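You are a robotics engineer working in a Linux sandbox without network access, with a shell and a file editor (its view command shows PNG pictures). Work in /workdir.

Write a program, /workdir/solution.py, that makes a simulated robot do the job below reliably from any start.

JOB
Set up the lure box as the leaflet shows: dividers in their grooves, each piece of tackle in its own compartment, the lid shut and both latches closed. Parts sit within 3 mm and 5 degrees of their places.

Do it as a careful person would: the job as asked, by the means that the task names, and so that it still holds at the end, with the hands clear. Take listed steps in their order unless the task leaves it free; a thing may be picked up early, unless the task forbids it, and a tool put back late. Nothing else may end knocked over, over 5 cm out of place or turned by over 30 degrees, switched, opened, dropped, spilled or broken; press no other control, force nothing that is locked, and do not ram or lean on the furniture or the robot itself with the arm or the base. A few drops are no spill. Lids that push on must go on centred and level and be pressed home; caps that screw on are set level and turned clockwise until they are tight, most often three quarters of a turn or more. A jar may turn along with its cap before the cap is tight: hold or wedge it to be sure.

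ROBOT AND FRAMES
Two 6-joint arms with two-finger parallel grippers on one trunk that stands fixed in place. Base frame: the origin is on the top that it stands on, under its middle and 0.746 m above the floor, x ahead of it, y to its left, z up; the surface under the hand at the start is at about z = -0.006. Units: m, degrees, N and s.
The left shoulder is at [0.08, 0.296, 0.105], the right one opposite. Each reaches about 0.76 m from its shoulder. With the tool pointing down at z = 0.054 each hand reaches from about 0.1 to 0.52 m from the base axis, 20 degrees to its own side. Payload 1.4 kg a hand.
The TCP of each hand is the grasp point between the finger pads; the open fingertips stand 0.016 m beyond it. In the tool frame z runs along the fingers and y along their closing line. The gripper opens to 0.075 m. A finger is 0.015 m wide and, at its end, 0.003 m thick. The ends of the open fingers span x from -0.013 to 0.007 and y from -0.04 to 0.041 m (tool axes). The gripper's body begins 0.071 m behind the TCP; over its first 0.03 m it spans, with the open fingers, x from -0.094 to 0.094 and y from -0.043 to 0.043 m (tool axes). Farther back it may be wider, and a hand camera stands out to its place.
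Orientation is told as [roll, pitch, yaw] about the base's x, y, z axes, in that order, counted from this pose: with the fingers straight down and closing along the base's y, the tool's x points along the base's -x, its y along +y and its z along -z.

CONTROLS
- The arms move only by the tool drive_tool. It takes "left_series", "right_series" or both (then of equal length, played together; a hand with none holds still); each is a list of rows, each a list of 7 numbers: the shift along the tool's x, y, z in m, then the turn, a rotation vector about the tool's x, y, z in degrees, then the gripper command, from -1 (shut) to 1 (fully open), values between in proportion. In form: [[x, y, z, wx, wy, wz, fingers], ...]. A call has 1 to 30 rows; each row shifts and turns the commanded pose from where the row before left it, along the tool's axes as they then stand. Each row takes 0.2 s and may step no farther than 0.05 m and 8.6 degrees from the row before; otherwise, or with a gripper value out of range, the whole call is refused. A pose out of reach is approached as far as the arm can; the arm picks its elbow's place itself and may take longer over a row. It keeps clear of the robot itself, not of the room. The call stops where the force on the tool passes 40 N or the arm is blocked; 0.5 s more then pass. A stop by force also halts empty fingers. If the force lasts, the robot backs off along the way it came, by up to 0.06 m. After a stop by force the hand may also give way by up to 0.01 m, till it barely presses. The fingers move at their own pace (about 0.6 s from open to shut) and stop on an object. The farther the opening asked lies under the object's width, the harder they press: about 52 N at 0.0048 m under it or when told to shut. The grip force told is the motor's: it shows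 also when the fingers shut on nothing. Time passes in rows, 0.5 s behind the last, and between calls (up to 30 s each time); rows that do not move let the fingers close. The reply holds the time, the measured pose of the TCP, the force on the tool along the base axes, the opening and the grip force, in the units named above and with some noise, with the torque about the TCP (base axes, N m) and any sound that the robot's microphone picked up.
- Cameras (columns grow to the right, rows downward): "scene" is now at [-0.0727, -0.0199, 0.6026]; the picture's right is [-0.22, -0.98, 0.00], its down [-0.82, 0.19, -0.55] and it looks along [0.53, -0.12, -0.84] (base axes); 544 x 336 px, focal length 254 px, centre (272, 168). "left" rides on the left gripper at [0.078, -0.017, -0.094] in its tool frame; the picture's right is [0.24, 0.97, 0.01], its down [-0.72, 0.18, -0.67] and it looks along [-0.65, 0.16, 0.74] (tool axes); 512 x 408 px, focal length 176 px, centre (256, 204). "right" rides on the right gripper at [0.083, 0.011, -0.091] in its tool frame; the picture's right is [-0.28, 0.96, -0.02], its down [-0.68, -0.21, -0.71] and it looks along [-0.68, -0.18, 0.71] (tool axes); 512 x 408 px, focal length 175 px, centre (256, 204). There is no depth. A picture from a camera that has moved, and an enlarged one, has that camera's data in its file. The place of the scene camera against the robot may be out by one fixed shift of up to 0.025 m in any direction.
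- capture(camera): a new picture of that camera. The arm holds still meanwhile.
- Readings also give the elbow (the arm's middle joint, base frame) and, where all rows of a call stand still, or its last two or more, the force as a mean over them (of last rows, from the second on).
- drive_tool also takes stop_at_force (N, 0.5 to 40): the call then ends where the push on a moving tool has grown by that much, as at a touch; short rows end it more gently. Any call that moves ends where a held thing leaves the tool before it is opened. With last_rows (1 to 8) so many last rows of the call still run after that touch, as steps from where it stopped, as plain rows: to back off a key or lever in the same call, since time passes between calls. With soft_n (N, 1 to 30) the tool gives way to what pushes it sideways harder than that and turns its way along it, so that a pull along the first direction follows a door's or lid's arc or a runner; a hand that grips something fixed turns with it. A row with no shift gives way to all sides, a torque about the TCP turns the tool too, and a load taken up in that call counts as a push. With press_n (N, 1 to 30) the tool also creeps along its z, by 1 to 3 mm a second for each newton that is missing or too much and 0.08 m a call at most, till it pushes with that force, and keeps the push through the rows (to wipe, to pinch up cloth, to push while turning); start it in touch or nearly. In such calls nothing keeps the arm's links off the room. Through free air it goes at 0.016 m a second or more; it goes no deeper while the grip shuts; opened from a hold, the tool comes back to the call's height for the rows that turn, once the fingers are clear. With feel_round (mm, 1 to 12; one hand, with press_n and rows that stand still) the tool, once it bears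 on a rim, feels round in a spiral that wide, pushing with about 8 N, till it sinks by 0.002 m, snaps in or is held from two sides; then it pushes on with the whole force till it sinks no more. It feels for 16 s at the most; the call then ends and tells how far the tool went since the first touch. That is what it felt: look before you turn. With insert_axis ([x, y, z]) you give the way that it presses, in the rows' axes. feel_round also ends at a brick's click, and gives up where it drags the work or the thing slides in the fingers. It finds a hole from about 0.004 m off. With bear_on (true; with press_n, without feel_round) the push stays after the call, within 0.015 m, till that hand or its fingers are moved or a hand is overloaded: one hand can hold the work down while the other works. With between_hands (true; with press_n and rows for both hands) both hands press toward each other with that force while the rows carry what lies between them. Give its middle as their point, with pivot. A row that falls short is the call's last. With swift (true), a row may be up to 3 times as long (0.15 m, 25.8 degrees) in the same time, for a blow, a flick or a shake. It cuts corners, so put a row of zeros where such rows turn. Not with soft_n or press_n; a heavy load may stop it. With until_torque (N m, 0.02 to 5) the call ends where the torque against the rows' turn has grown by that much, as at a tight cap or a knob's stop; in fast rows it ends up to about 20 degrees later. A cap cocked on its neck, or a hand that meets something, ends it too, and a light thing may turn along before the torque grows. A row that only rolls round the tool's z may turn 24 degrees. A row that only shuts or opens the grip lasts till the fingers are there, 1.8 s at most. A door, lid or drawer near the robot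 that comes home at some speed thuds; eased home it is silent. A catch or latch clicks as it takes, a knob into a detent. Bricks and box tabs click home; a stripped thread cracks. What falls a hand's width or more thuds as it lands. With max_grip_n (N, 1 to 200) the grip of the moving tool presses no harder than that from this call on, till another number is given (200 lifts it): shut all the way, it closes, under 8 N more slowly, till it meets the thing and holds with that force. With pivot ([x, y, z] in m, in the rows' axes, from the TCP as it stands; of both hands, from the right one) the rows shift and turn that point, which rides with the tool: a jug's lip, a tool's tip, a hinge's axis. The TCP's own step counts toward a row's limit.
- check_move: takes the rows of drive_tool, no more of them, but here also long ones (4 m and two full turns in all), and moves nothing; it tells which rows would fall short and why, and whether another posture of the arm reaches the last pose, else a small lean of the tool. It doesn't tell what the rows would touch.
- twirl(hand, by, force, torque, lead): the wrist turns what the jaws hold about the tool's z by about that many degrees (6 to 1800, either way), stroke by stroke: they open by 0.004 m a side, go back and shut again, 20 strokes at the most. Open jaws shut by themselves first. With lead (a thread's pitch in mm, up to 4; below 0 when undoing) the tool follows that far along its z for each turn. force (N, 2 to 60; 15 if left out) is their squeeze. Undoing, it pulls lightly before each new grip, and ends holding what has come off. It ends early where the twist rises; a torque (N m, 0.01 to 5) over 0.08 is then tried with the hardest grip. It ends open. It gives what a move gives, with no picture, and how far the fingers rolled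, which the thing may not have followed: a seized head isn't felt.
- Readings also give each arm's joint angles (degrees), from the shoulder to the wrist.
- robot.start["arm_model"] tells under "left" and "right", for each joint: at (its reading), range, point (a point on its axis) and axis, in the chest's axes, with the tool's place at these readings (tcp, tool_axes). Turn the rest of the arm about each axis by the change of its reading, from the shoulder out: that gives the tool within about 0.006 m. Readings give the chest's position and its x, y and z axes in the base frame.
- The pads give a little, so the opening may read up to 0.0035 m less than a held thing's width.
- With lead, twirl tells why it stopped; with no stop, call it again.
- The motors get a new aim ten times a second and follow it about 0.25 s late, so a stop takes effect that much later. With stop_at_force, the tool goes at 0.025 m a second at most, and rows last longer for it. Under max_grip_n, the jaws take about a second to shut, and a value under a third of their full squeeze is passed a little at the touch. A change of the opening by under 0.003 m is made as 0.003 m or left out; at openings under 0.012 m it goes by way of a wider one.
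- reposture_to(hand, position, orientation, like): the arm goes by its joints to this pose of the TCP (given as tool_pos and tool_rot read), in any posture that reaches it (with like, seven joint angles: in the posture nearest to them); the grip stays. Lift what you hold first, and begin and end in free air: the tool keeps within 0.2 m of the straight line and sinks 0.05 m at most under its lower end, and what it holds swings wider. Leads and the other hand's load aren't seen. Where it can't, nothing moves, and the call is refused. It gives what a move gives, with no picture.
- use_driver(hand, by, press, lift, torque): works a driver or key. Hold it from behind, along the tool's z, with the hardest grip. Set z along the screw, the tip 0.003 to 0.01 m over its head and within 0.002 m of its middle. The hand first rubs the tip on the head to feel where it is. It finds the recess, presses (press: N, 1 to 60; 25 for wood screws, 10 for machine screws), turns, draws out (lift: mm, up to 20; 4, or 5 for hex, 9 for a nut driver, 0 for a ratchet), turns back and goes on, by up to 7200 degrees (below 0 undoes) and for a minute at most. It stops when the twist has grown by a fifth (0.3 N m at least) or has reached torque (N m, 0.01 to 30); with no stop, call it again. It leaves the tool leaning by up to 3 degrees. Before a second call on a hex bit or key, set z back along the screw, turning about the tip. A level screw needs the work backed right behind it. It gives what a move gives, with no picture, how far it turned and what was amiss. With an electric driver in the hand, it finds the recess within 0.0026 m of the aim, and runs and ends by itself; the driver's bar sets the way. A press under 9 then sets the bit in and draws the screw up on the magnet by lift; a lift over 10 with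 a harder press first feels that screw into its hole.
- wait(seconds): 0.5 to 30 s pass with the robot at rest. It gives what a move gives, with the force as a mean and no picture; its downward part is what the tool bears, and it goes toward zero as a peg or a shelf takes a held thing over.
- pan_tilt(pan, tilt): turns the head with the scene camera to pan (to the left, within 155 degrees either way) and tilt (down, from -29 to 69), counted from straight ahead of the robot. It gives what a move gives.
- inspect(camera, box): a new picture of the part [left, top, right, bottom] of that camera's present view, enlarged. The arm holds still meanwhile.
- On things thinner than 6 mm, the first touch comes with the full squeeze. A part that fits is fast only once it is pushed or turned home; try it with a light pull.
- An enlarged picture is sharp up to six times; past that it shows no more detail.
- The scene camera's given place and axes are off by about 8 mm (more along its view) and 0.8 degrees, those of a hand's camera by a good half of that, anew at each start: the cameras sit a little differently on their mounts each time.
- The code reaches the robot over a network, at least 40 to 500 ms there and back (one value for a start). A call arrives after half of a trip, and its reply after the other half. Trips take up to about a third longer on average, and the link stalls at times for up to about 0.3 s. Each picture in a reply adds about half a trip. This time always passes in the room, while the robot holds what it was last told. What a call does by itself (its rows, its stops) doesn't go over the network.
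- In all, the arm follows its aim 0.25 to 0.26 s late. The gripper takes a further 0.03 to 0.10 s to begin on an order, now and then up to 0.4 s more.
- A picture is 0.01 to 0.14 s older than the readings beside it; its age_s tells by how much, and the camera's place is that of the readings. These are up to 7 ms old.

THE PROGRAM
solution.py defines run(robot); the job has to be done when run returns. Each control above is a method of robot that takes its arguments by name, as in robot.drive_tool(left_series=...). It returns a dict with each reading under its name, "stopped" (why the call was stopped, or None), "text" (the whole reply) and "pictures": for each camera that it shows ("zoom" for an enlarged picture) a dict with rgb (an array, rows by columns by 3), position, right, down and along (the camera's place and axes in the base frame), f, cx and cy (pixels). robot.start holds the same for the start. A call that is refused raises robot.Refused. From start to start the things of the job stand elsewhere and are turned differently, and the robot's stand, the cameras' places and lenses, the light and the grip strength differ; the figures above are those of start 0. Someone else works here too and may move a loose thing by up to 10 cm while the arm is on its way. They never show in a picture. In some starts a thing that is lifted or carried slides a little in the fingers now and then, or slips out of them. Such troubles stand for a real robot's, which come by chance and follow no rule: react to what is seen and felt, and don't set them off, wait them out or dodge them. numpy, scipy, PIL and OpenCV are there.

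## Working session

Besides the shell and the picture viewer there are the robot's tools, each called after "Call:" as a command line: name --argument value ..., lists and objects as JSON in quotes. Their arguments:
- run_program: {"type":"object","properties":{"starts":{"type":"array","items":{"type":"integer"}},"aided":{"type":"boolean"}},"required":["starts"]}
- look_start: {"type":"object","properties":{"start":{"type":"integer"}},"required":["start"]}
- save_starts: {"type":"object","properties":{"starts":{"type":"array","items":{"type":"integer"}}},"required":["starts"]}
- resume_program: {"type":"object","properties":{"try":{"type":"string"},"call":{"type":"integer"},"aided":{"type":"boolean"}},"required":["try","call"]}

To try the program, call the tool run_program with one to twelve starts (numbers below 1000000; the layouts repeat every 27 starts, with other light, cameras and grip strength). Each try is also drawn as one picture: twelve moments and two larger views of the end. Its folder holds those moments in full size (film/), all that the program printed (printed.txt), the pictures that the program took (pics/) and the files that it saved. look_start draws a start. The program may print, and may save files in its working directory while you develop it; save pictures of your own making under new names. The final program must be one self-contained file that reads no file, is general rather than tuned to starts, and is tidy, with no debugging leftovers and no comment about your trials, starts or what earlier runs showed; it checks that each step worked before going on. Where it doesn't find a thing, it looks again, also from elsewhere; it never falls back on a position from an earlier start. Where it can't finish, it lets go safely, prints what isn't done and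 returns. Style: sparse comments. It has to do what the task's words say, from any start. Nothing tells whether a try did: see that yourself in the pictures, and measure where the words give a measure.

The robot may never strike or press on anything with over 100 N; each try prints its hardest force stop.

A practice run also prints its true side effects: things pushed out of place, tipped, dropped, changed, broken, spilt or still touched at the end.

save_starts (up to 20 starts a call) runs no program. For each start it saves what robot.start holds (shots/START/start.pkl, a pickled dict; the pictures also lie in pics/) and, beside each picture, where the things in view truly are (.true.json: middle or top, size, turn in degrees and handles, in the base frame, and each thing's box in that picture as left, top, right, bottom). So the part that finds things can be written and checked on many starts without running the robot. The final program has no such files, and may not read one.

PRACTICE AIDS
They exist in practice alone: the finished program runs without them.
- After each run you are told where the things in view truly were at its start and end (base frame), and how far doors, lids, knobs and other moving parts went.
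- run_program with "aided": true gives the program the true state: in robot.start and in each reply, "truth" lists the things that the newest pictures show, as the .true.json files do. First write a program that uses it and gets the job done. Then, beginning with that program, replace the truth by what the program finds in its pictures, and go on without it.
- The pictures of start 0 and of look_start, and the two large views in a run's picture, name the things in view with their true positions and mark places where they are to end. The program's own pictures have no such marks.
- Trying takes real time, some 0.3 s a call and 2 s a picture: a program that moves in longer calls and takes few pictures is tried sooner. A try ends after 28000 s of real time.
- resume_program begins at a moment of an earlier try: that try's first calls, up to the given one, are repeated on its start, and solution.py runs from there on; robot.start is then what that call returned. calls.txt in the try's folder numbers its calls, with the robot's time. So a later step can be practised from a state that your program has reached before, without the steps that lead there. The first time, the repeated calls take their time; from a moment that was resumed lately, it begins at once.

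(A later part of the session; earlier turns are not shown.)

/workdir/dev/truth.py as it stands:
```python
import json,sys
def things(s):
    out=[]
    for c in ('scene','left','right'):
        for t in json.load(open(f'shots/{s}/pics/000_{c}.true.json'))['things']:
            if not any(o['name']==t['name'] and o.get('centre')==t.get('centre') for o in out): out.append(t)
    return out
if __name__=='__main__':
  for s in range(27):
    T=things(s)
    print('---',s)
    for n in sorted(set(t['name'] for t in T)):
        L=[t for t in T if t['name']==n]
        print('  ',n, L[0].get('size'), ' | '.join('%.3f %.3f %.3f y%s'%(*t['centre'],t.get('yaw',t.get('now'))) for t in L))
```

View /workdir/pics/c0.png

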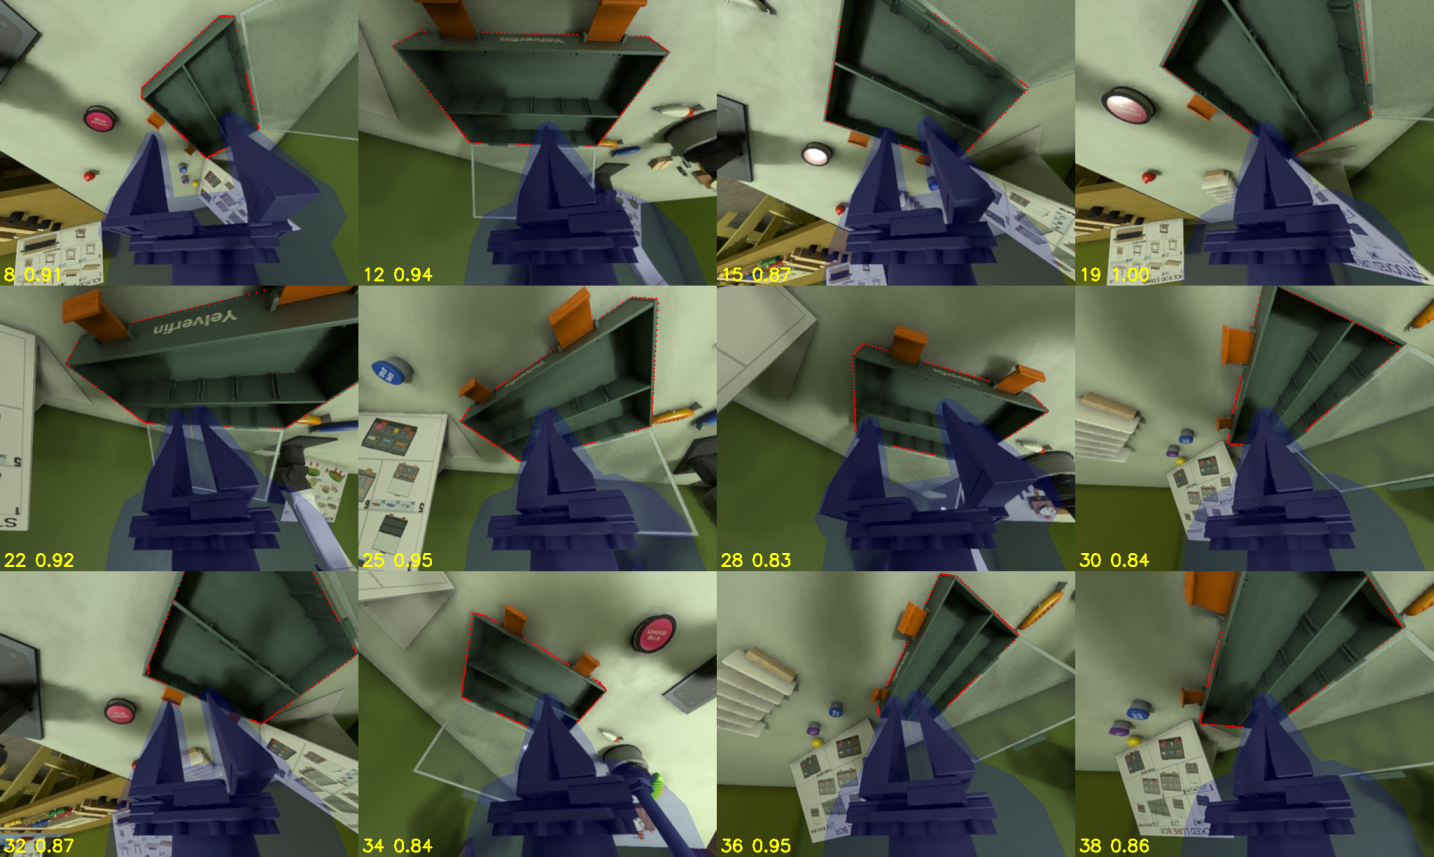

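```bash
cd /workdir && ls dev && cat dev/p0_core.py dev/p1_body.py
```

```text
c1.pkl
c1.py
fake.py
lib.py
logwrap.py
m1.py
mont.py
p0_core.py
p1_body.py
p2_see.py
probe2.py
r2.py
r3.py
rd.py
truth.py
"""Stocks the lure box as its leaflet shows, then shuts the lid and both latches."""
import cv2
import numpy as np
from scipy import ndimage
from scipy.optimize import least_squares
from scipy.spatial.transform import Rotation

rad, deg, norm = np.radians, np.degrees, np.linalg.norm
UP = np.array([0.0, 0.0, 1.0])
DOWN = np.diag([-1.0, 1.0, -1.0])


# ---------------------------------------------------------------- geometry

def rot(v):
    return cv2.Rodrigues(np.asarray(v, float))[0]


def rotvec(R):
    return Rotation.from_matrix(R).as_rotvec()


def rx(a):
    return rot([rad(a), 0, 0])


def ry(a):
    return rot([0, rad(a), 0])


def rz(a):
    return rot([0, 0, rad(a)])


def unit(v):
    v = np.asarray(v, float)
    return v / (norm(v, axis=-1, keepdims=True) + 1e-12)


def wrap(a, period=360.0):
    return (a + period / 2) % period - period / 2


def pose(p=(0, 0, 0), R=None):
    T = np.eye(4)
    T[:3, 3] = p
    if R is not None:
        T[:3, :3] = R
    return T


def inv(T):
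    return pose(-T[:3, :3].T @ T[:3, 3], T[:3, :3].T)


def apply(T, p):
    return np.asarray(p, float) @ T[:3, :3].T + T[:3, 3]


def shifted(T, d):
    return pose(T[:3, 3] + d, T[:3, :3])


def nudged(T, x):
    """T shifted by x[:3] and turned about its own origin by x[3:], both in the outer axes."""
    return pose(T[:3, 3] + x[:3], rot(x[3:6]) @ T[:3, :3])


def gap(A, B):
    """The nudge that takes A to B."""
    return np.r_[B[:3, 3] - A[:3, 3], rotvec(B[:3, :3] @ A[:3, :3].T)]


def yaw_of(T):
    return deg(np.arctan2(T[1, 0], T[0, 0]))


# ---------------------------------------------------------------- kinematics

ARM_BASE = {'left': np.array([0.06, 0.3, 0.105]), 'right': np.array([0.06, -0.3, 0.105])}
SHOULDER, UPPER, FORE, FORE_BEND, WRIST = 0.02, 0.26403, 0.25225, 13.75, 0.074
FLANGE = np.array([0.044, 0.0, 0.1663])
Q_LOW = np.array([-148.0, -88, 2, -88, -88, -118])
Q_HIGH = np.array([148.0, 118, 175, 88, 88, 118])


def chain(side, q):
    """The tool's pose, and a point on each joint's axis with that axis."""
    Z = rz(q[0])
    out, across = Z[:, 0], Z[:, 1]

    def link(a):
        return np.sin(rad(a)) * out + np.cos(rad(a)) * UP

    shoulder = ARM_BASE[side] + SHOULDER * out
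    elbow = shoulder + UPPER * link(q[1])
    wrist = elbow + FORE * link(q[1] + q[2] - FORE_BEND)
    knuckle = wrist + WRIST * link(q[1] + q[2] + q[3])
    R4 = Z @ ry(q[1] + q[2] + q[3])
    R = R4 @ rx(q[4]) @ rz(q[5])
    points = np.array([ARM_BASE[side], shoulder, elbow, wrist, knuckle, knuckle])
    axes = np.array([UP, across, across, across, R4[:, 0], R[:, 2]])
    return pose(knuckle + R @ FLANGE, R), points, axes


def fk(side, q):
    return chain(side, q)[0]


def ik(side, T):
    """Joint angles for a tool pose, or None where the arm is too short."""
    R = T[:3, :3]
    k = T[:3, 3] - R @ FLANGE - ARM_BASE[side]
    q0 = deg(np.arctan2(k[1], k[0]))
    L = rz(-q0) @ R
    pitch = deg(np.arctan2(L[0, 2], L[2, 2])) % 360
    M = ry(-pitch) @ L
    r = np.hypot(k[0], k[1]) - SHOULDER - WRIST * np.sin(rad(pitch))
    h = k[2] - WRIST * np.cos(rad(pitch))
    c = (r * r + h * h - UPPER ** 2 - FORE ** 2) / (2 * UPPER * FORE)
    if abs(c) > 1:
        return None
    bend = np.arccos(c)
    q1 = deg(np.arctan2(r, h) - np.arctan2(FORE * np.sin(bend), UPPER + FORE * c))
    q2 = deg(bend) + FORE_BEND
    return np.array([q0, q1, q2, pitch - q1 - q2, deg(np.arctan2(-M[1, 2], M[2, 2])),
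                     deg(np.arctan2(-M[0, 1], M[0, 0]))])


def read_pose(reply, side):
    a = reply[side + '_tool_rot']
    return pose(reply[side + '_tool_pos'], rz(a[2]) @ ry(a[1]) @ rx(a[0]) @ DOWN)


# ---------------------------------------------------------------- the robot's body, as balls (x, y, z, radius)

OPEN, TIP = 0.075, 0.006


def beads(a, b, n):
    return np.linspace(np.array(a, float), np.array(b, float), n)


def finger_balls():
    """One finger, its pad in the plane y = 0: a triangle that thickens towards the hand."""
    out = []
    for d in (0.002, 0.007, 0.013, 0.02, 0.027, 0.034, 0.042, 0.051, 0.061):
        r = 0.0015 + 0.125 * d + 0.1 * max(0.0, d - 0.04)
        lo, hi = -0.005 - 0.87 * d + r, 0.0055 - r
        out.append(beads([lo, r, TIP - d, r], [hi, r, TIP - d, r], 3 + int(d / 0.012)))
    return np.vstack(out)


FINGER = finger_balls()
PALM = np.array([[x, y, -0.083, 0.02] for x in (-0.081, -0.056, -0.032, -0.007) for y in (-0.028, 0, 0.028)])
BARREL = beads([-0.044, 0, -0.115, 0.032], [-0.044, 0, -0.19, 0.032], 4)


def moved(T, balls):
    return np.c_[apply(T, balls[:, :3]), balls[:, 3]]


def hand_parts(side, width):
    one = FINGER + [0, width / 2, 0, 0]
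    heel = beads([-0.088, width / 2 + 0.012, -0.066, 0.013], [-0.005, width / 2 + 0.012, -0.066, 0.013], 6)
    eye = [0.09, 0.016 if side == 'right' else -0.016, -0.107]
    stalk = np.vstack([beads([0, 0, -0.125, 0.012], eye + [0.012], 5), eye + [0.024]])
    flip = [1, -1, 1, 1]
    return [one, one * flip, heel, heel * flip, PALM, BARREL, stalk]


def body_parts(side, q, width):
    """The arm's convex parts: first the hand's seven, then wrist, forearm and upper arm."""
    T, (_, shoulder, elbow, wrist, knuckle, _), axes = chain(side, q)
    crook = elbow + 0.06 * rot(rad(FORE_BEND - 90) * axes[1]) @ unit(wrist - elbow)
    joint = np.array([[*wrist, 0.045], [*knuckle, 0.04], [*(knuckle - 0.06 * axes[4]), 0.042]])
    return [moved(T, b) for b in hand_parts(side, width)] + [
        joint, beads([*crook, 0.05], [*wrist, 0.036], 7), beads([*shoulder, 0.042], [*elbow, 0.048], 7)]


def block(T, lo, hi):
    """An obstacle: the span from lo to hi in the frame T."""
    lo, hi = np.array(lo, float), np.array(hi, float)
    return T @ pose((lo + hi) / 2), (hi - lo) / 2


def corners(b):
    return apply(b[0], b[1] * np.array([[i, j, k] for i in (-1, 1) for j in (-1, 1) for k in (-1, 1)]))


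def clearance(balls, blocks):
    """The least distance from any ball to any block."""
    if not len(blocks):
        return 1.0
    T, half = np.array([b[0] for b in blocks]), np.array([b[1] for b in blocks])
    d = np.abs((balls[None, :, :3] - T[:, None, :3, 3]) @ T[:, :3, :3]) - half[:, None]
    out = np.maximum(d, 0)
    return float((np.sqrt((out * out).sum(2)) + np.minimum(d.max(2), 0) - balls[:, 3]).min())
```

```bash
cd /workdir && cat dev/p2_see.py dev/lib.py dev/rd.py dev/logwrap.py dev/c1.py; ls; ls tries 2>/dev/null
```

```text
# ---------------------------------------------------------------- pictures and edge fitting

def camera_pose(pic):
    U, _, V = np.linalg.svd(np.array([pic['right'], pic['down'], pic['along']]).T)
    return pose(pic['position'], U @ V)


def sample(image, uv):
    uv = np.asarray(uv, np.float32)
    flat = uv.reshape(-1, 2)
    n = len(flat)
    grid = np.resize(flat, (n // 1024 + 1, 1024, 2)) if n > 1024 else np.resize(flat, (1, n + 1, 2))
    out = cv2.remap(image, grid, None, cv2.INTER_LINEAR, borderMode=cv2.BORDER_REPLICATE)
    return out.reshape(-1, *image.shape[2:])[:n].reshape(uv.shape[:-1] + image.shape[2:])


class View:
    """A picture, the best guess of its camera's pose, and a mask of what hides the scene."""

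    def __init__(self, pic, T):
        self.rgb = np.asarray(pic['rgb'], np.float32)
        self.grey = cv2.cvtColor(self.rgb, cv2.COLOR_RGB2GRAY)
        self.f, self.c, self.T = pic['f'], np.array([pic['cx'], pic['cy']]) - 0.5, T
        self.size = np.array(self.grey.shape[::-1])
        self.hidden = np.zeros(self.grey.shape, np.uint8)

    def pixels(self, C):
        return self.c + self.f * C[..., :2] / np.maximum(C[..., 2:], 1e-3)

    def project(self, P):
        return self.pixels(apply(inv(self.T), P))

    def rays(self, uv):
        xy = (np.asarray(uv, float) - self.c) / self.f
        return unit(np.concatenate([xy, np.ones_like(xy[..., :1])], -1)) @ self.T[:3, :3].T

    def on_level(self, uv, z):
        d = self.rays(uv)
        return self.T[:3, 3] + d * (z - self.T[2, 3]) / np.minimum(d[..., 2:], -1e-3)

    def inside(self, uv, margin=0):
        return ((uv >= margin) & (uv <= self.size - 1 - margin)).all(-1)

    def shows(self, uv, margin=0):
        return self.inside(uv, margin) & (sample(self.hidden, uv) == 0)

    def paint(self, mask, points, grow=0.0):
        """Fills the outline of a convex solid given by points or balls."""
        points = np.asarray(points, float)
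        C = apply(inv(self.T), points[:, :3])
        radius = grow + (points[:, 3] if points.shape[1] > 3 else np.zeros(len(C)))
        if radius.any():
            C = (C[:, None] + radius[:, None, None] * STAR).reshape(-1, 3)
        front = C[:, 2] > 0.01
        if not front.any():
            return mask
        if not front.all():
            a, b = C[front][::max(1, front.sum() // 24), None], C[~front][None, ::max(1, (~front).sum() // 24)]
            cut = a + (b - a) * (a[..., 2:] - 0.01) / (a[..., 2:] - b[..., 2:])
            C = np.vstack([C[front], cut.reshape(-1, 3)])
        hull = cv2.convexHull(np.clip(self.pixels(C), -3e4, 3e4).astype(np.float32))
        return cv2.fillConvexPoly(mask, np.round(hull).astype(np.int32), 255)

    def hide(self, points, grow=0.0):
        self.paint(self.hidden, points, grow)


STAR = unit([[i, j, k] for i in (-1, 0, 1) for j in (-1, 0, 1) for k in (-1, 0, 1) if i or j or k])


def outline_pixels(view, C, N):
    """Pixels and picture normals of outline points C whose surface normals are N (camera axes)."""
    return view.pixels(C), unit(N[..., :2])


def find_edges(view, image, uv, normal, reach, least):
    """Along each normal, the offset at which the image rises most steeply, and whether it does."""
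    steps = np.arange(-reach - 3, reach + 3.01, 0.5)
    along = normal[:, ::-1] * [1, -1]
    line = uv[:, None] + steps[:, None] * normal[:, None]
    profile = sum(sample(image, line + k * along[:, None]) for k in (-1.5, 0, 1.5)) / 3
    slope = ndimage.gaussian_filter1d(profile, 1.8, axis=1, order=1, mode='nearest') * 2
    peak = np.zeros_like(slope)
    middle = slope[:, 5:-5]
    peak[:, 5:-5] = middle * (middle >= slope[:, 4:-6]) * (middle > slope[:, 6:-4])
    k = np.clip((peak * (1 - 0.5 * (steps / (reach + 3)) ** 2)).argmax(1), 1, len(steps) - 2)
    i = np.arange(len(k))
    a, b, c = slope[i, k - 1], slope[i, k], slope[i, k + 1]
    offset = steps[k] + 0.25 * np.clip((a - c) / np.minimum(a - 2 * b + c, -1e-9), -1, 1)
    return offset, (peak[i, k] > least) & view.shows(uv + offset[:, None] * normal, 2)


def descend(residual, x, sigma, centre=None, rounds=4, soft=None):
    """Least squares with a Gaussian prior; residuals beyond soft count less. Returns x and its covariance."""
    x, sigma = np.array(x, float), np.asarray(sigma, float)
    centre = np.zeros_like(x) if centre is None else centre
    for _ in range(rounds):
        r = residual(x)
        J = np.array([(residual(x + d) - r) / 1e-4 for d in np.diag(sigma * 1e-4)]).T
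        w = np.ones_like(r) if soft is None else 1 / (1 + (r / soft) ** 2) ** 2
        cov = np.linalg.inv(J.T @ (J * w[:, None]) + np.eye(len(x)))
        x -= sigma * (cov @ (J.T @ (w * r) + (x - centre) / sigma))
    return x, cov * np.outer(sigma, sigma)


class Trace:
    """One outline in one view. place(x) is the model's pose in the camera; outline(eye) gives its points and normals."""

    def __init__(self, view, image, least, place, outline):
        self.view, self.image, self.least, self.place, self.outline = view, image, least, place, outline

    def points(self, x):
        M = self.place(x)
        P, N = self.outline(inv(M)[:3, 3])
        C = apply(M, P)
        uv, normal = outline_pixels(self.view, C, N @ M[:3, :3].T)
        keep = (C[:, 2] > 0.02) & self.view.shows(uv, 3)
        return P[keep], uv[keep], normal[keep], C[keep, 2]

    def match(self, x, reach):
        P, uv, normal, depth = self.points(x)
        self.tried = len(P)
        self.scale = self.view.f / np.median(depth) if len(P) else 1.0
        offset, good = find_edges(self.view, self.image, uv, normal, max(1.5, reach * self.scale), self.least)
        self.P, self.normal, self.uv = P[good], normal[good], (uv + offset[:, None] * normal)[good]
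        self.noise = np.hypot(0.35, 0.00015 * self.scale)

    def residual(self, x):
        return ((self.view.pixels(apply(self.place(x), self.P)) - self.uv) * self.normal).sum(1) / self.noise


def fit(traces, sigma, reach, x=None):
    """Draws outlines onto the edges within reach (m). Returns x, its covariance and the share that fits."""
    x = np.zeros(len(sigma)) if x is None else x
    for k in (1, 0.6, 0.35, 0.2, 0.1):
        for t in traces:
            t.match(x, max(reach * k, 0.0008))
        soft = np.concatenate([np.full(len(t.P), max(2.5, 0.7 * reach * k * t.scale / t.noise)) for t in traces])
        x, cov = descend(lambda y: np.concatenate([t.residual(y) for t in traces]), x, sigma, rounds=3, soft=soft)
    hits = sum((np.abs(t.residual(x)) < 2.5).sum() for t in traces)
    return x, cov, hits / max(12, sum(t.tried for t in traces))


def search(trace, sigma, spread, tries=400):
    """A coarse start for fit: the x at which the image rises across most of the outline."""
    rng = np.random.default_rng(0)
    sigma = np.asarray(sigma, float)
    best = np.zeros((1, len(sigma)))
    for k in (1.0, 0.5, 0.25, 0.12):
        P, _, normal, depth = trace.points(best[0])
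        if len(P) < 8:
            break
        d = max(1.5, spread * k * trace.view.f / np.median(depth))
        image = cv2.GaussianBlur(trace.image, (0, 0), d / 2)
        X = np.vstack([best, best[rng.integers(len(best), size=tries)] + rng.normal(size=(tries, len(sigma))) * sigma * k])
        uv = trace.view.pixels(np.array([apply(trace.place(x), P) for x in X]))
        rise = np.tanh((sample(image, uv + d * normal) - sample(image, uv - d * normal)) / (15 * trace.least))
        score = np.where(trace.view.shows(uv), rise, 0.3).mean(1) - 0.002 * ((X / sigma) ** 2).sum(1)
        best = X[np.argsort(-score)[:8]]
    return best[0]


def block_outline(lo, hi, eye, step, bevel=0.0):
    """Points and normals along the silhouette of a block with rounded edges."""
    lo, hi = np.array(lo, float) + bevel, np.array(hi, float) - bevel
    P, N = [np.zeros((0, 3))], [np.zeros((0, 3))]
    for a, b, c in ((0, 1, 2), (1, 2, 0), (2, 0, 1)):
        for sb in (-1, 1):
            for sc in (-1, 1):
                vb, vc = (hi if sb > 0 else lo)[b], (hi if sc > 0 else lo)[c]
                n = int((hi[a] - lo[a]) / step + 0.5)
                if n and ((eye[b] - vb) * sb > 0) != ((eye[c] - vc) * sc > 0):
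                    p, normal = np.zeros((n, 3)), np.zeros(3)
                    p[:, a], p[:, b], p[:, c] = lo[a] + (np.arange(n) + 0.5) / n * (hi[a] - lo[a]), vb, vc
                    normal[b], normal[c] = eye[c] - vc, vb - eye[b]
                    normal = unit(normal) * np.sign(normal[b] * sb + normal[c] * sc)
                    P.append(p + bevel * normal)
                    N.append(np.tile(normal, (n, 1)))
    return np.vstack(P), np.vstack(N)


def behind(P, eye, blocks):
    """Which points have one of the blocks between them and the eye."""
    hit = np.zeros(len(P), bool)
    for T, half in blocks:
        I = inv(T)
        e = apply(I, eye)
        d = apply(I, P) - e + 1e-12
        a, b = (-half - e) / d, (half - e) / d
        near, far = np.minimum(a, b).max(1), np.maximum(a, b).min(1)
        hit |= (near < far) & (near < 1) & (far > 0)
    return hit

import glob,sys
sys.path.insert(0,'/workdir/dev')
from rd import *
from mont import mont
import truth
exec(compile(''.join(open(f).read() for f in sorted(glob.glob('/workdir/dev/p[0-9]*_*.py'))),'parts','exec'))
import pickle, glob, cv2, numpy as np, os
np.set_printoptions(precision=4,suppress=True,linewidth=170)
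class P(dict):
    def __missing__(s,k):
        if k=='rgb': s['rgb']=cv2.imread(s['file'])[:,:,::-1].copy(); return s['rgb']
        raise KeyError(k)
def load(run):
    out=[]; d0=f'/workdir/runs/{run}'
    files=sorted((f for f in glob.glob(d0+'/pics/*.png') if not os.path.basename(f).startswith('000_')),key=lambda f:int(os.path.basename(f).split('_')[0])); i=0
    last=None
    with open(d0+'/log.pkl','rb') as f:
        while True:
            try: n,nm,kw,d=pickle.load(f)
            except Exception: break
            if 'left_tool_pos' in d: last=d
            for c in list(d.get('pictures',{})):
                p=P(d['pictures'][c]); p['camera']=kw.get('camera',c); p['n']=n; p['reading']=last; p['kind']=c
                if nm=='start': p['file']=f'{d0}/pics/000_{c}.png'
                else: p['file']=files[i] if i<len(files) else None; i+=1
                d['pictures'][c]=p
            out.append((n,nm,kw,d))
    return out
def pics(L): return [p for n,nm,kw,d in L for p in d.get('pictures',{}).values()]


class Logged:
    def __init__(self, robot):
        import pickle
        self._r, self.start, self.Refused, self.n = robot, robot.start, robot.Refused, 0
        self._f = open('log.pkl', 'wb'); self._p = pickle
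        self._put('start', {}, robot.start)

    def _put(self, name, kw, r):
        d = dict(r)
        d['pictures'] = {k: {a: b for a, b in v.items() if a != 'rgb'} for k, v in r.get('pictures', {}).items()}
        self._p.dump((self.n, name, kw, d), self._f); self._f.flush()

    def note(self, name, **kw):
        self._p.dump((self.n, 'note:' + name, kw, {}), self._f); self._f.flush()

    def __getattr__(self, name):
        def call(**kw):
            self.n += 1
            r = getattr(self._r, name)(**kw)
            self._put(name, kw, r)
            return r
        return call
from lib import *
import pickle
dims=np.array([0.135,0.085,0.045])
def outline(eye):
    P,N=block_outline([-dims[0],-dims[1],0],dims,eye,0.005,0.0006)
    ob=[block(pose(),[x-.022,-.122,.015],[x+.022,-.0855,.04]) for x in(-.075,.075)]
    far=eye+(P-eye)*1.5
    k=~behind(far,eye,ob)&~((P[:,1]>0.08)&(P[:,2]>0.04)&(np.abs(np.abs(P[:,0])-0.08)<0.03))
    return P[k],N[k]
out={}
for s in (0,3,17,21):
    L=load(f'011_start{s}'); t=[t for t in truth.things(s) if t['name']=='lure box'][0]
    ax=[t2['axis'] for _,_,_,d in L for t2 in d.get('truth',[]) if t2['name']=='lure box lid'][0]
    B=pose([*t['centre'][:2],t['foot_top_z'][0]],rz(t['yaw']))@pose([0,0.002,0])
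    ims=[];out[s]=[]
    for p in pics(L):
        if p['kind']!='right' or p['n']==0: continue
        v=View(p,camera_pose(p)); T=read_pose(p['reading'],'right'); w=p['reading']['right_gripper_width']
        for b in hand_parts('right',w)[:6]: v.hide(moved(T,b),0.008)
        X=inv(T)@v.T
        tr=Trace(v,v.grey,4,lambda x: inv(nudged(T,x)@X)@B,outline)
        sg=[.008]*3+[.07]*3
        x=search(tr,sg,0.012); x,cov,sh=fit([tr],sg,0.004,x)
        out[s].append(dict(n=p['n'],T=T,C=v.T,M=tr.place(x),cov=cov,sh=sh,B=B,reading=p['reading'],P=tr.P,uv=tr.uv,normal=tr.normal,f=v.f,c=v.c,x=x))
        if s==0: print(s,p['n'],(x[:3]*1e3).round(1),deg(x[3:]).round(1),round(sh,2),tr.tried,ik('right',T).round(0))
        im=p['rgb'][:,:,::-1].copy(); im[v.hidden>0]=im[v.hidden>0]*0.8+(40,0,0)
        for u in tr.points(x)[1]: cv2.circle(im,tuple(np.round(u).astype(int)),1,(0,0,255),-1)
        cv2.putText(im,'%d %.2f'%(p['n'],sh),(5,400),0,0.8,(0,255,255),2); ims.append(im)
    mont(ims[:12],4,f'pics/c{s}.png',0.7)
    print(s,np.round([o['sh'] for o in out[s]],2))
pickle.dump(out,open('dev/c1.pkl','wb'))
dev
pics
runs
shots
solution.py
start0
```

```bash
cd /workdir && cat dev/r3.py dev/probe2.py dev/fake.py dev/truth.py dev/mont.py dev/m1.py; ls runs; ls runs/011_start0
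```

```text
def run(robot):
    np.set_printoptions(suppress=True, linewidth=200)
    robot = Logged(robot); R = A0(robot, 'right'); L = A0(robot, 'left')
    t=[t for t in robot.start['truth'] if t['name']=='lure box'][0]
    B = pose([*t['centre'][:2],t['foot_top_z'][0]], rz(t['yaw']))
    obs=[block(B,[-2,-2,-1],[2,2,0.05]), block(B@pose([0,0.089,0.045],rx(-130)),[-.135,-.195,0],[.135,0,0.005]), block(pose(),[-.05,-.05,0],[.05,.05,.7])]
    def cap(n): return robot.capture(camera=n)['pictures'][n]
    L.go(fk('left',[0,-20,100,70,0,0]))
    q=np.array([ik('right',R.cmd)[0],-20,100,60,0,0.]); R.go(fk('right',q))
    q=np.array([-70,-20,100,60,0,0.]); R.go(fk('right',q))
    c=cap('scene'); zoom(robot,'scene',c,apply(B,[0,0,0.02]),3)
    rng=np.random.default_rng(1); n=0
    def free(a,b): return all(clearance(np.vstack(body_parts('right',a+(b-a)*s,0.075)[:-1]),obs)>0.025 for s in np.linspace(0,1,15))
    az=deg(np.arctan2(B[1,3]+.3,B[0,3]-.06)); q=np.array([az,-20,100,60,0,0.]); R.go(fk('right',q))
    for it in range(200000):
        Rm=rot([*rng.normal(0,0.25,2),0])@rz(rng.uniform(-180,180))@DOWN
        look=unit(Rm@[-0.45,0,0.89]); aim=apply(B,[rng.uniform(-.07,.07),rng.uniform(-.06,.03),0.04])
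        cam=aim-look*rng.uniform(0.17,0.28); T=pose(cam-Rm@[0.082,0.016,-0.093],Rm)
        q1=ik('right',T)
        if q1 is None or (q1<Q_LOW+4).any() or (q1>Q_HIGH-4).any(): continue
        l=apply(inv(B),apply(T,[-0.03,0,-0.08]))
        if abs(l[0])>0.13 and np.hypot(*(T[:2,3]-[.06,-.3]))>0.3: continue
        if not free(q,q1): continue
        q=q1; R.g=-1 if n%2 else (1,0,-0.5)[n//2%3]; R.go(T,step=0.045,turn=8.5,hold=3); c=cap('right'); n+=1
        if n<=6:
            M=read_pose(R.last,'right'); w=R.last['right_gripper_width']
            for s in ((-1,1) if w>0.03 else (0,)): zoom(robot,'right',c,apply(M,[0,s*w/2,0]),6)
        if n>=32: break

class A0:
    def __init__(s, robot, side):
        s.robot, s.side = robot, side
        s.cmd = read_pose(robot.start, side); s.g = 1.0; s.last = robot.start
    def rows(s, T, step=0.03, turn=8, joint=True):
        q0, q1 = ik(s.side, s.cmd), ik(s.side, T)
        assert q1 is not None and (q1>Q_LOW).all() and (q1<Q_HIGH).all(), q1
        x = gap(s.cmd, T); n = 1
        while True:
            P = [fk(s.side, q0 + (q1 - q0) * k / n) if joint else nudged(s.cmd, x*k/n) for k in range(n + 1)]
            G = np.array([gap(a, b) for a, b in zip(P, P[1:])])
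            if norm(G[:, :3], axis=1).max() <= step and deg(norm(G[:, 3:], axis=1).max()) <= turn: break
            n += 1
        out = []
        for B in P[1:]:
            D = inv(s.cmd) @ B
            out.append([*map(float, D[:3, 3]), *map(float, deg(rotvec(D[:3, :3]))), float(s.g)]); s.cmd = B
        return out
    def go(s, T, step=0.03, turn=8, tag='', joint=True, hold=2, **kw):
        rows = s.rows(T, step, turn, joint) + [[0,0,0,0,0,0,float(s.g)]]*hold
        for i in range(0, len(rows), 30):
            r = s.robot.drive_tool(**{s.side + '_series': rows[i:i + 30]}, **kw)
        s.last = r; M = read_pose(r, s.side); e = gap(s.cmd, M)
        qc, qm = ik(s.side, s.cmd), ik(s.side, M)
        print(s.robot.n, tag, r['time_s'], r['stopped'], np.round(e[:3] * 1e3, 1), np.round(deg(e[3:]), 1), 'dq', None if qc is None or qm is None else np.round(qm - qc, 2), 'F', r[s.side + '_wrist_force'], 'w', r[s.side+'_gripper_width'])
        if r['stopped']: s.cmd = M
        s.robot.note('cmd', side=s.side, T=s.cmd)
        return r

def proj(c, p):
    d = np.array(p) - c['position']; z = d @ c['along']
    return c['cx'] + c['f'] * (d @ c['right']) / z, c['cy'] + c['f'] * (d @ c['down']) / z

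def zoom(robot, cam, c, p, k):
    H, W = c['rgb'].shape[:2]; u, v = proj(c, p); w, h = W / k, H / k
    u = np.clip(u, w / 2, W - w / 2); v = np.clip(v, h / 2, H - h / 2)
    return robot.inspect(camera=cam, box=[int(u - w / 2), int(v - h / 2), int(u + w / 2), int(v + h / 2)])
"""kinematic stand-in to catch unreachable poses in probes"""
import sys,pickle,importlib.util,os,numpy as np
from scipy.spatial.transform import Rotation
sp=importlib.util.spec_from_file_location('s','/workdir/solution.py'); S=importlib.util.module_from_spec(sp); sp.loader.exec_module(S)
class R:
    class Refused(Exception): pass
    def __init__(s,n):
        s.start=pickle.load(open(f'/workdir/shots/{n}/start.pkl','rb')); s.d=dict(s.start); s.T={h:S.read_pose(s.d,h) for h in('left','right')}
        os.chdir('/workdir'); sys.path.insert(0,'dev'); import truth; s.d['truth']=s.start['truth']=truth.things(n); os.chdir('/tmp')
    def drive_tool(s,**k):
        for h in s.T:
            for r in k.get(h+'_series',[]): s.T[h]=s.T[h]@S.pose(r[:3],S.rot(np.radians(r[3:6])))
            s.d[h+'_tool_pos']=list(s.T[h][:3,3]); s.d[h+'_tool_rot']=list(Rotation.from_matrix(s.T[h][:3,:3]@S.DOWN).as_euler('xyz',degrees=True))
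        return dict(s.d)
    def __getattr__(s,n):
        def f(**k):
            d=dict(s.d); d['pictures']=dict(d['pictures'],zoom=d['pictures'][k.get('camera','scene')]); return d
        return f
S.run(R(int(sys.argv[1])))
import json,sys
def things(s):
    out=[]
    for c in ('scene','left','right'):
        for t in json.load(open(f'shots/{s}/pics/000_{c}.true.json'))['things']:
            if not any(o['name']==t['name'] and o.get('centre')==t.get('centre') for o in out): out.append(t)
    return out
if __name__=='__main__':
  for s in range(27):
    T=things(s)
    print('---',s)
    for n in sorted(set(t['name'] for t in T)):
        L=[t for t in T if t['name']==n]
        print('  ',n, L[0].get('size'), ' | '.join('%.3f %.3f %.3f y%s'%(*t['centre'],t.get('yaw',t.get('now'))) for t in L))
import sys, cv2, numpy as np
def mont(ims, cols, out, s=1):
    h=max(i.shape[0] for i in ims); w=max(i.shape[1] for i in ims)
    rows=(len(ims)+cols-1)//cols
    M=np.zeros((rows*h,cols*w,3),np.uint8)
    for k,i in enumerate(ims):
        M[k//cols*h:k//cols*h+i.shape[0],k%cols*w:k%cols*w+i.shape[1]]=i
    if s!=1: M=cv2.resize(M,None,fx=s,fy=s,interpolation=cv2.INTER_AREA if s<1 else cv2.INTER_CUBIC)
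    cv2.imwrite(out,M)
if __name__=='__main__':
    out=sys.argv[1]; cols=int(sys.argv[2]); s=float(sys.argv[3]); ims=[]
    for f in sys.argv[4:]:
        i=cv2.imread(f); cv2.putText(i,f[-34:],(3,12),0,0.4,(0,255,255),1); ims.append(i)
    mont(ims,cols,out,s)
import sys; sys.path.insert(0,'dev')
from rd import *
from p0_core import *
from mont import mont
L=load('008_start0'); P={int(os.path.basename(p['file'])[:3]):p for p in pics(L)}
def camT(p): return pose(p['position'],np.array([p['right'],p['down'],p['along']]).T)
def rect(p,T,o,a,b,ra,rb,s=4000):
    A,B=np.meshgrid(np.arange(ra[0],ra[1],1/s),np.arange(rb[0],rb[1],1/s))
    X=np.array(o)+A[...,None]*np.array(a)+B[...,None]*np.array(b)
    C=apply(inv(camT(p))@T,X); u=p['cx']+p['f']*C[...,0]/C[...,2]-.5; v=p['cy']+p['f']*C[...,1]/C[...,2]-.5
    im=cv2.remap(p['rgb'],u.astype('f4'),v.astype('f4'),cv2.INTER_CUBIC)[:,:,::-1].copy()
    im=np.clip(im*1.5,0,255).astype('u1')
    for k in range(int(np.ceil(ra[0]*100)),int(ra[1]*100)+1):
        x=int((k/100-ra[0])*s); im[:,x:x+1]=im[:,x:x+1]*0.7+np.array([0,70,70]); 
        if k%2==0: cv2.putText(im,str(k),(x,10),0,0.4,(0,255,255))
    for k in range(int(np.ceil(rb[0]*100)),int(rb[1]*100)+1):
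        y=int((k/100-rb[0])*s); im[y:y+1]=im[y:y+1]*0.7+np.array([0,70,70]); cv2.putText(im,str(k),(0,y),0,0.4,(0,255,255))
    return im
if __name__=='__main__':
    ims=[]
    for k in (46,51,50,55,42):
        p=P[k]; T=read_pose(p['reading'],'right'); c=apply(inv(T),p['position']); print(k,c)
    T=lambda k: read_pose(P[k]['reading'],'right')
    ims.append(rect(P[46],T(46),[0,np.sign(apply(inv(T(46)),P[46]['position'])[1])*0.042,0],[1,0,0],[0,0,1],(-.11,.05),(-.1,.04)))
    ims.append(rect(P[50],T(50),[0,0,0],[1,0,0],[0,0,1],(-.16,.16),(-.24,.04),2000))
    ims.append(rect(P[55],T(55),[0.005,0,0],[0,1,0],[0,0,1],(-.08,.08),(-.1,.04)))
    mont(ims,3,'pics/a.png')
002_start1
004_start0
005_start11
005_start18
005_start21
005_start24
005_start25
005_start3
005_start4
005_start7
006_start0
007_start0
008_start0
010_start0
011_start0
011_start17
011_start21
011_start3
calls.txt
film
film.png
log.pkl
pics
printed.txt
solution.py
```

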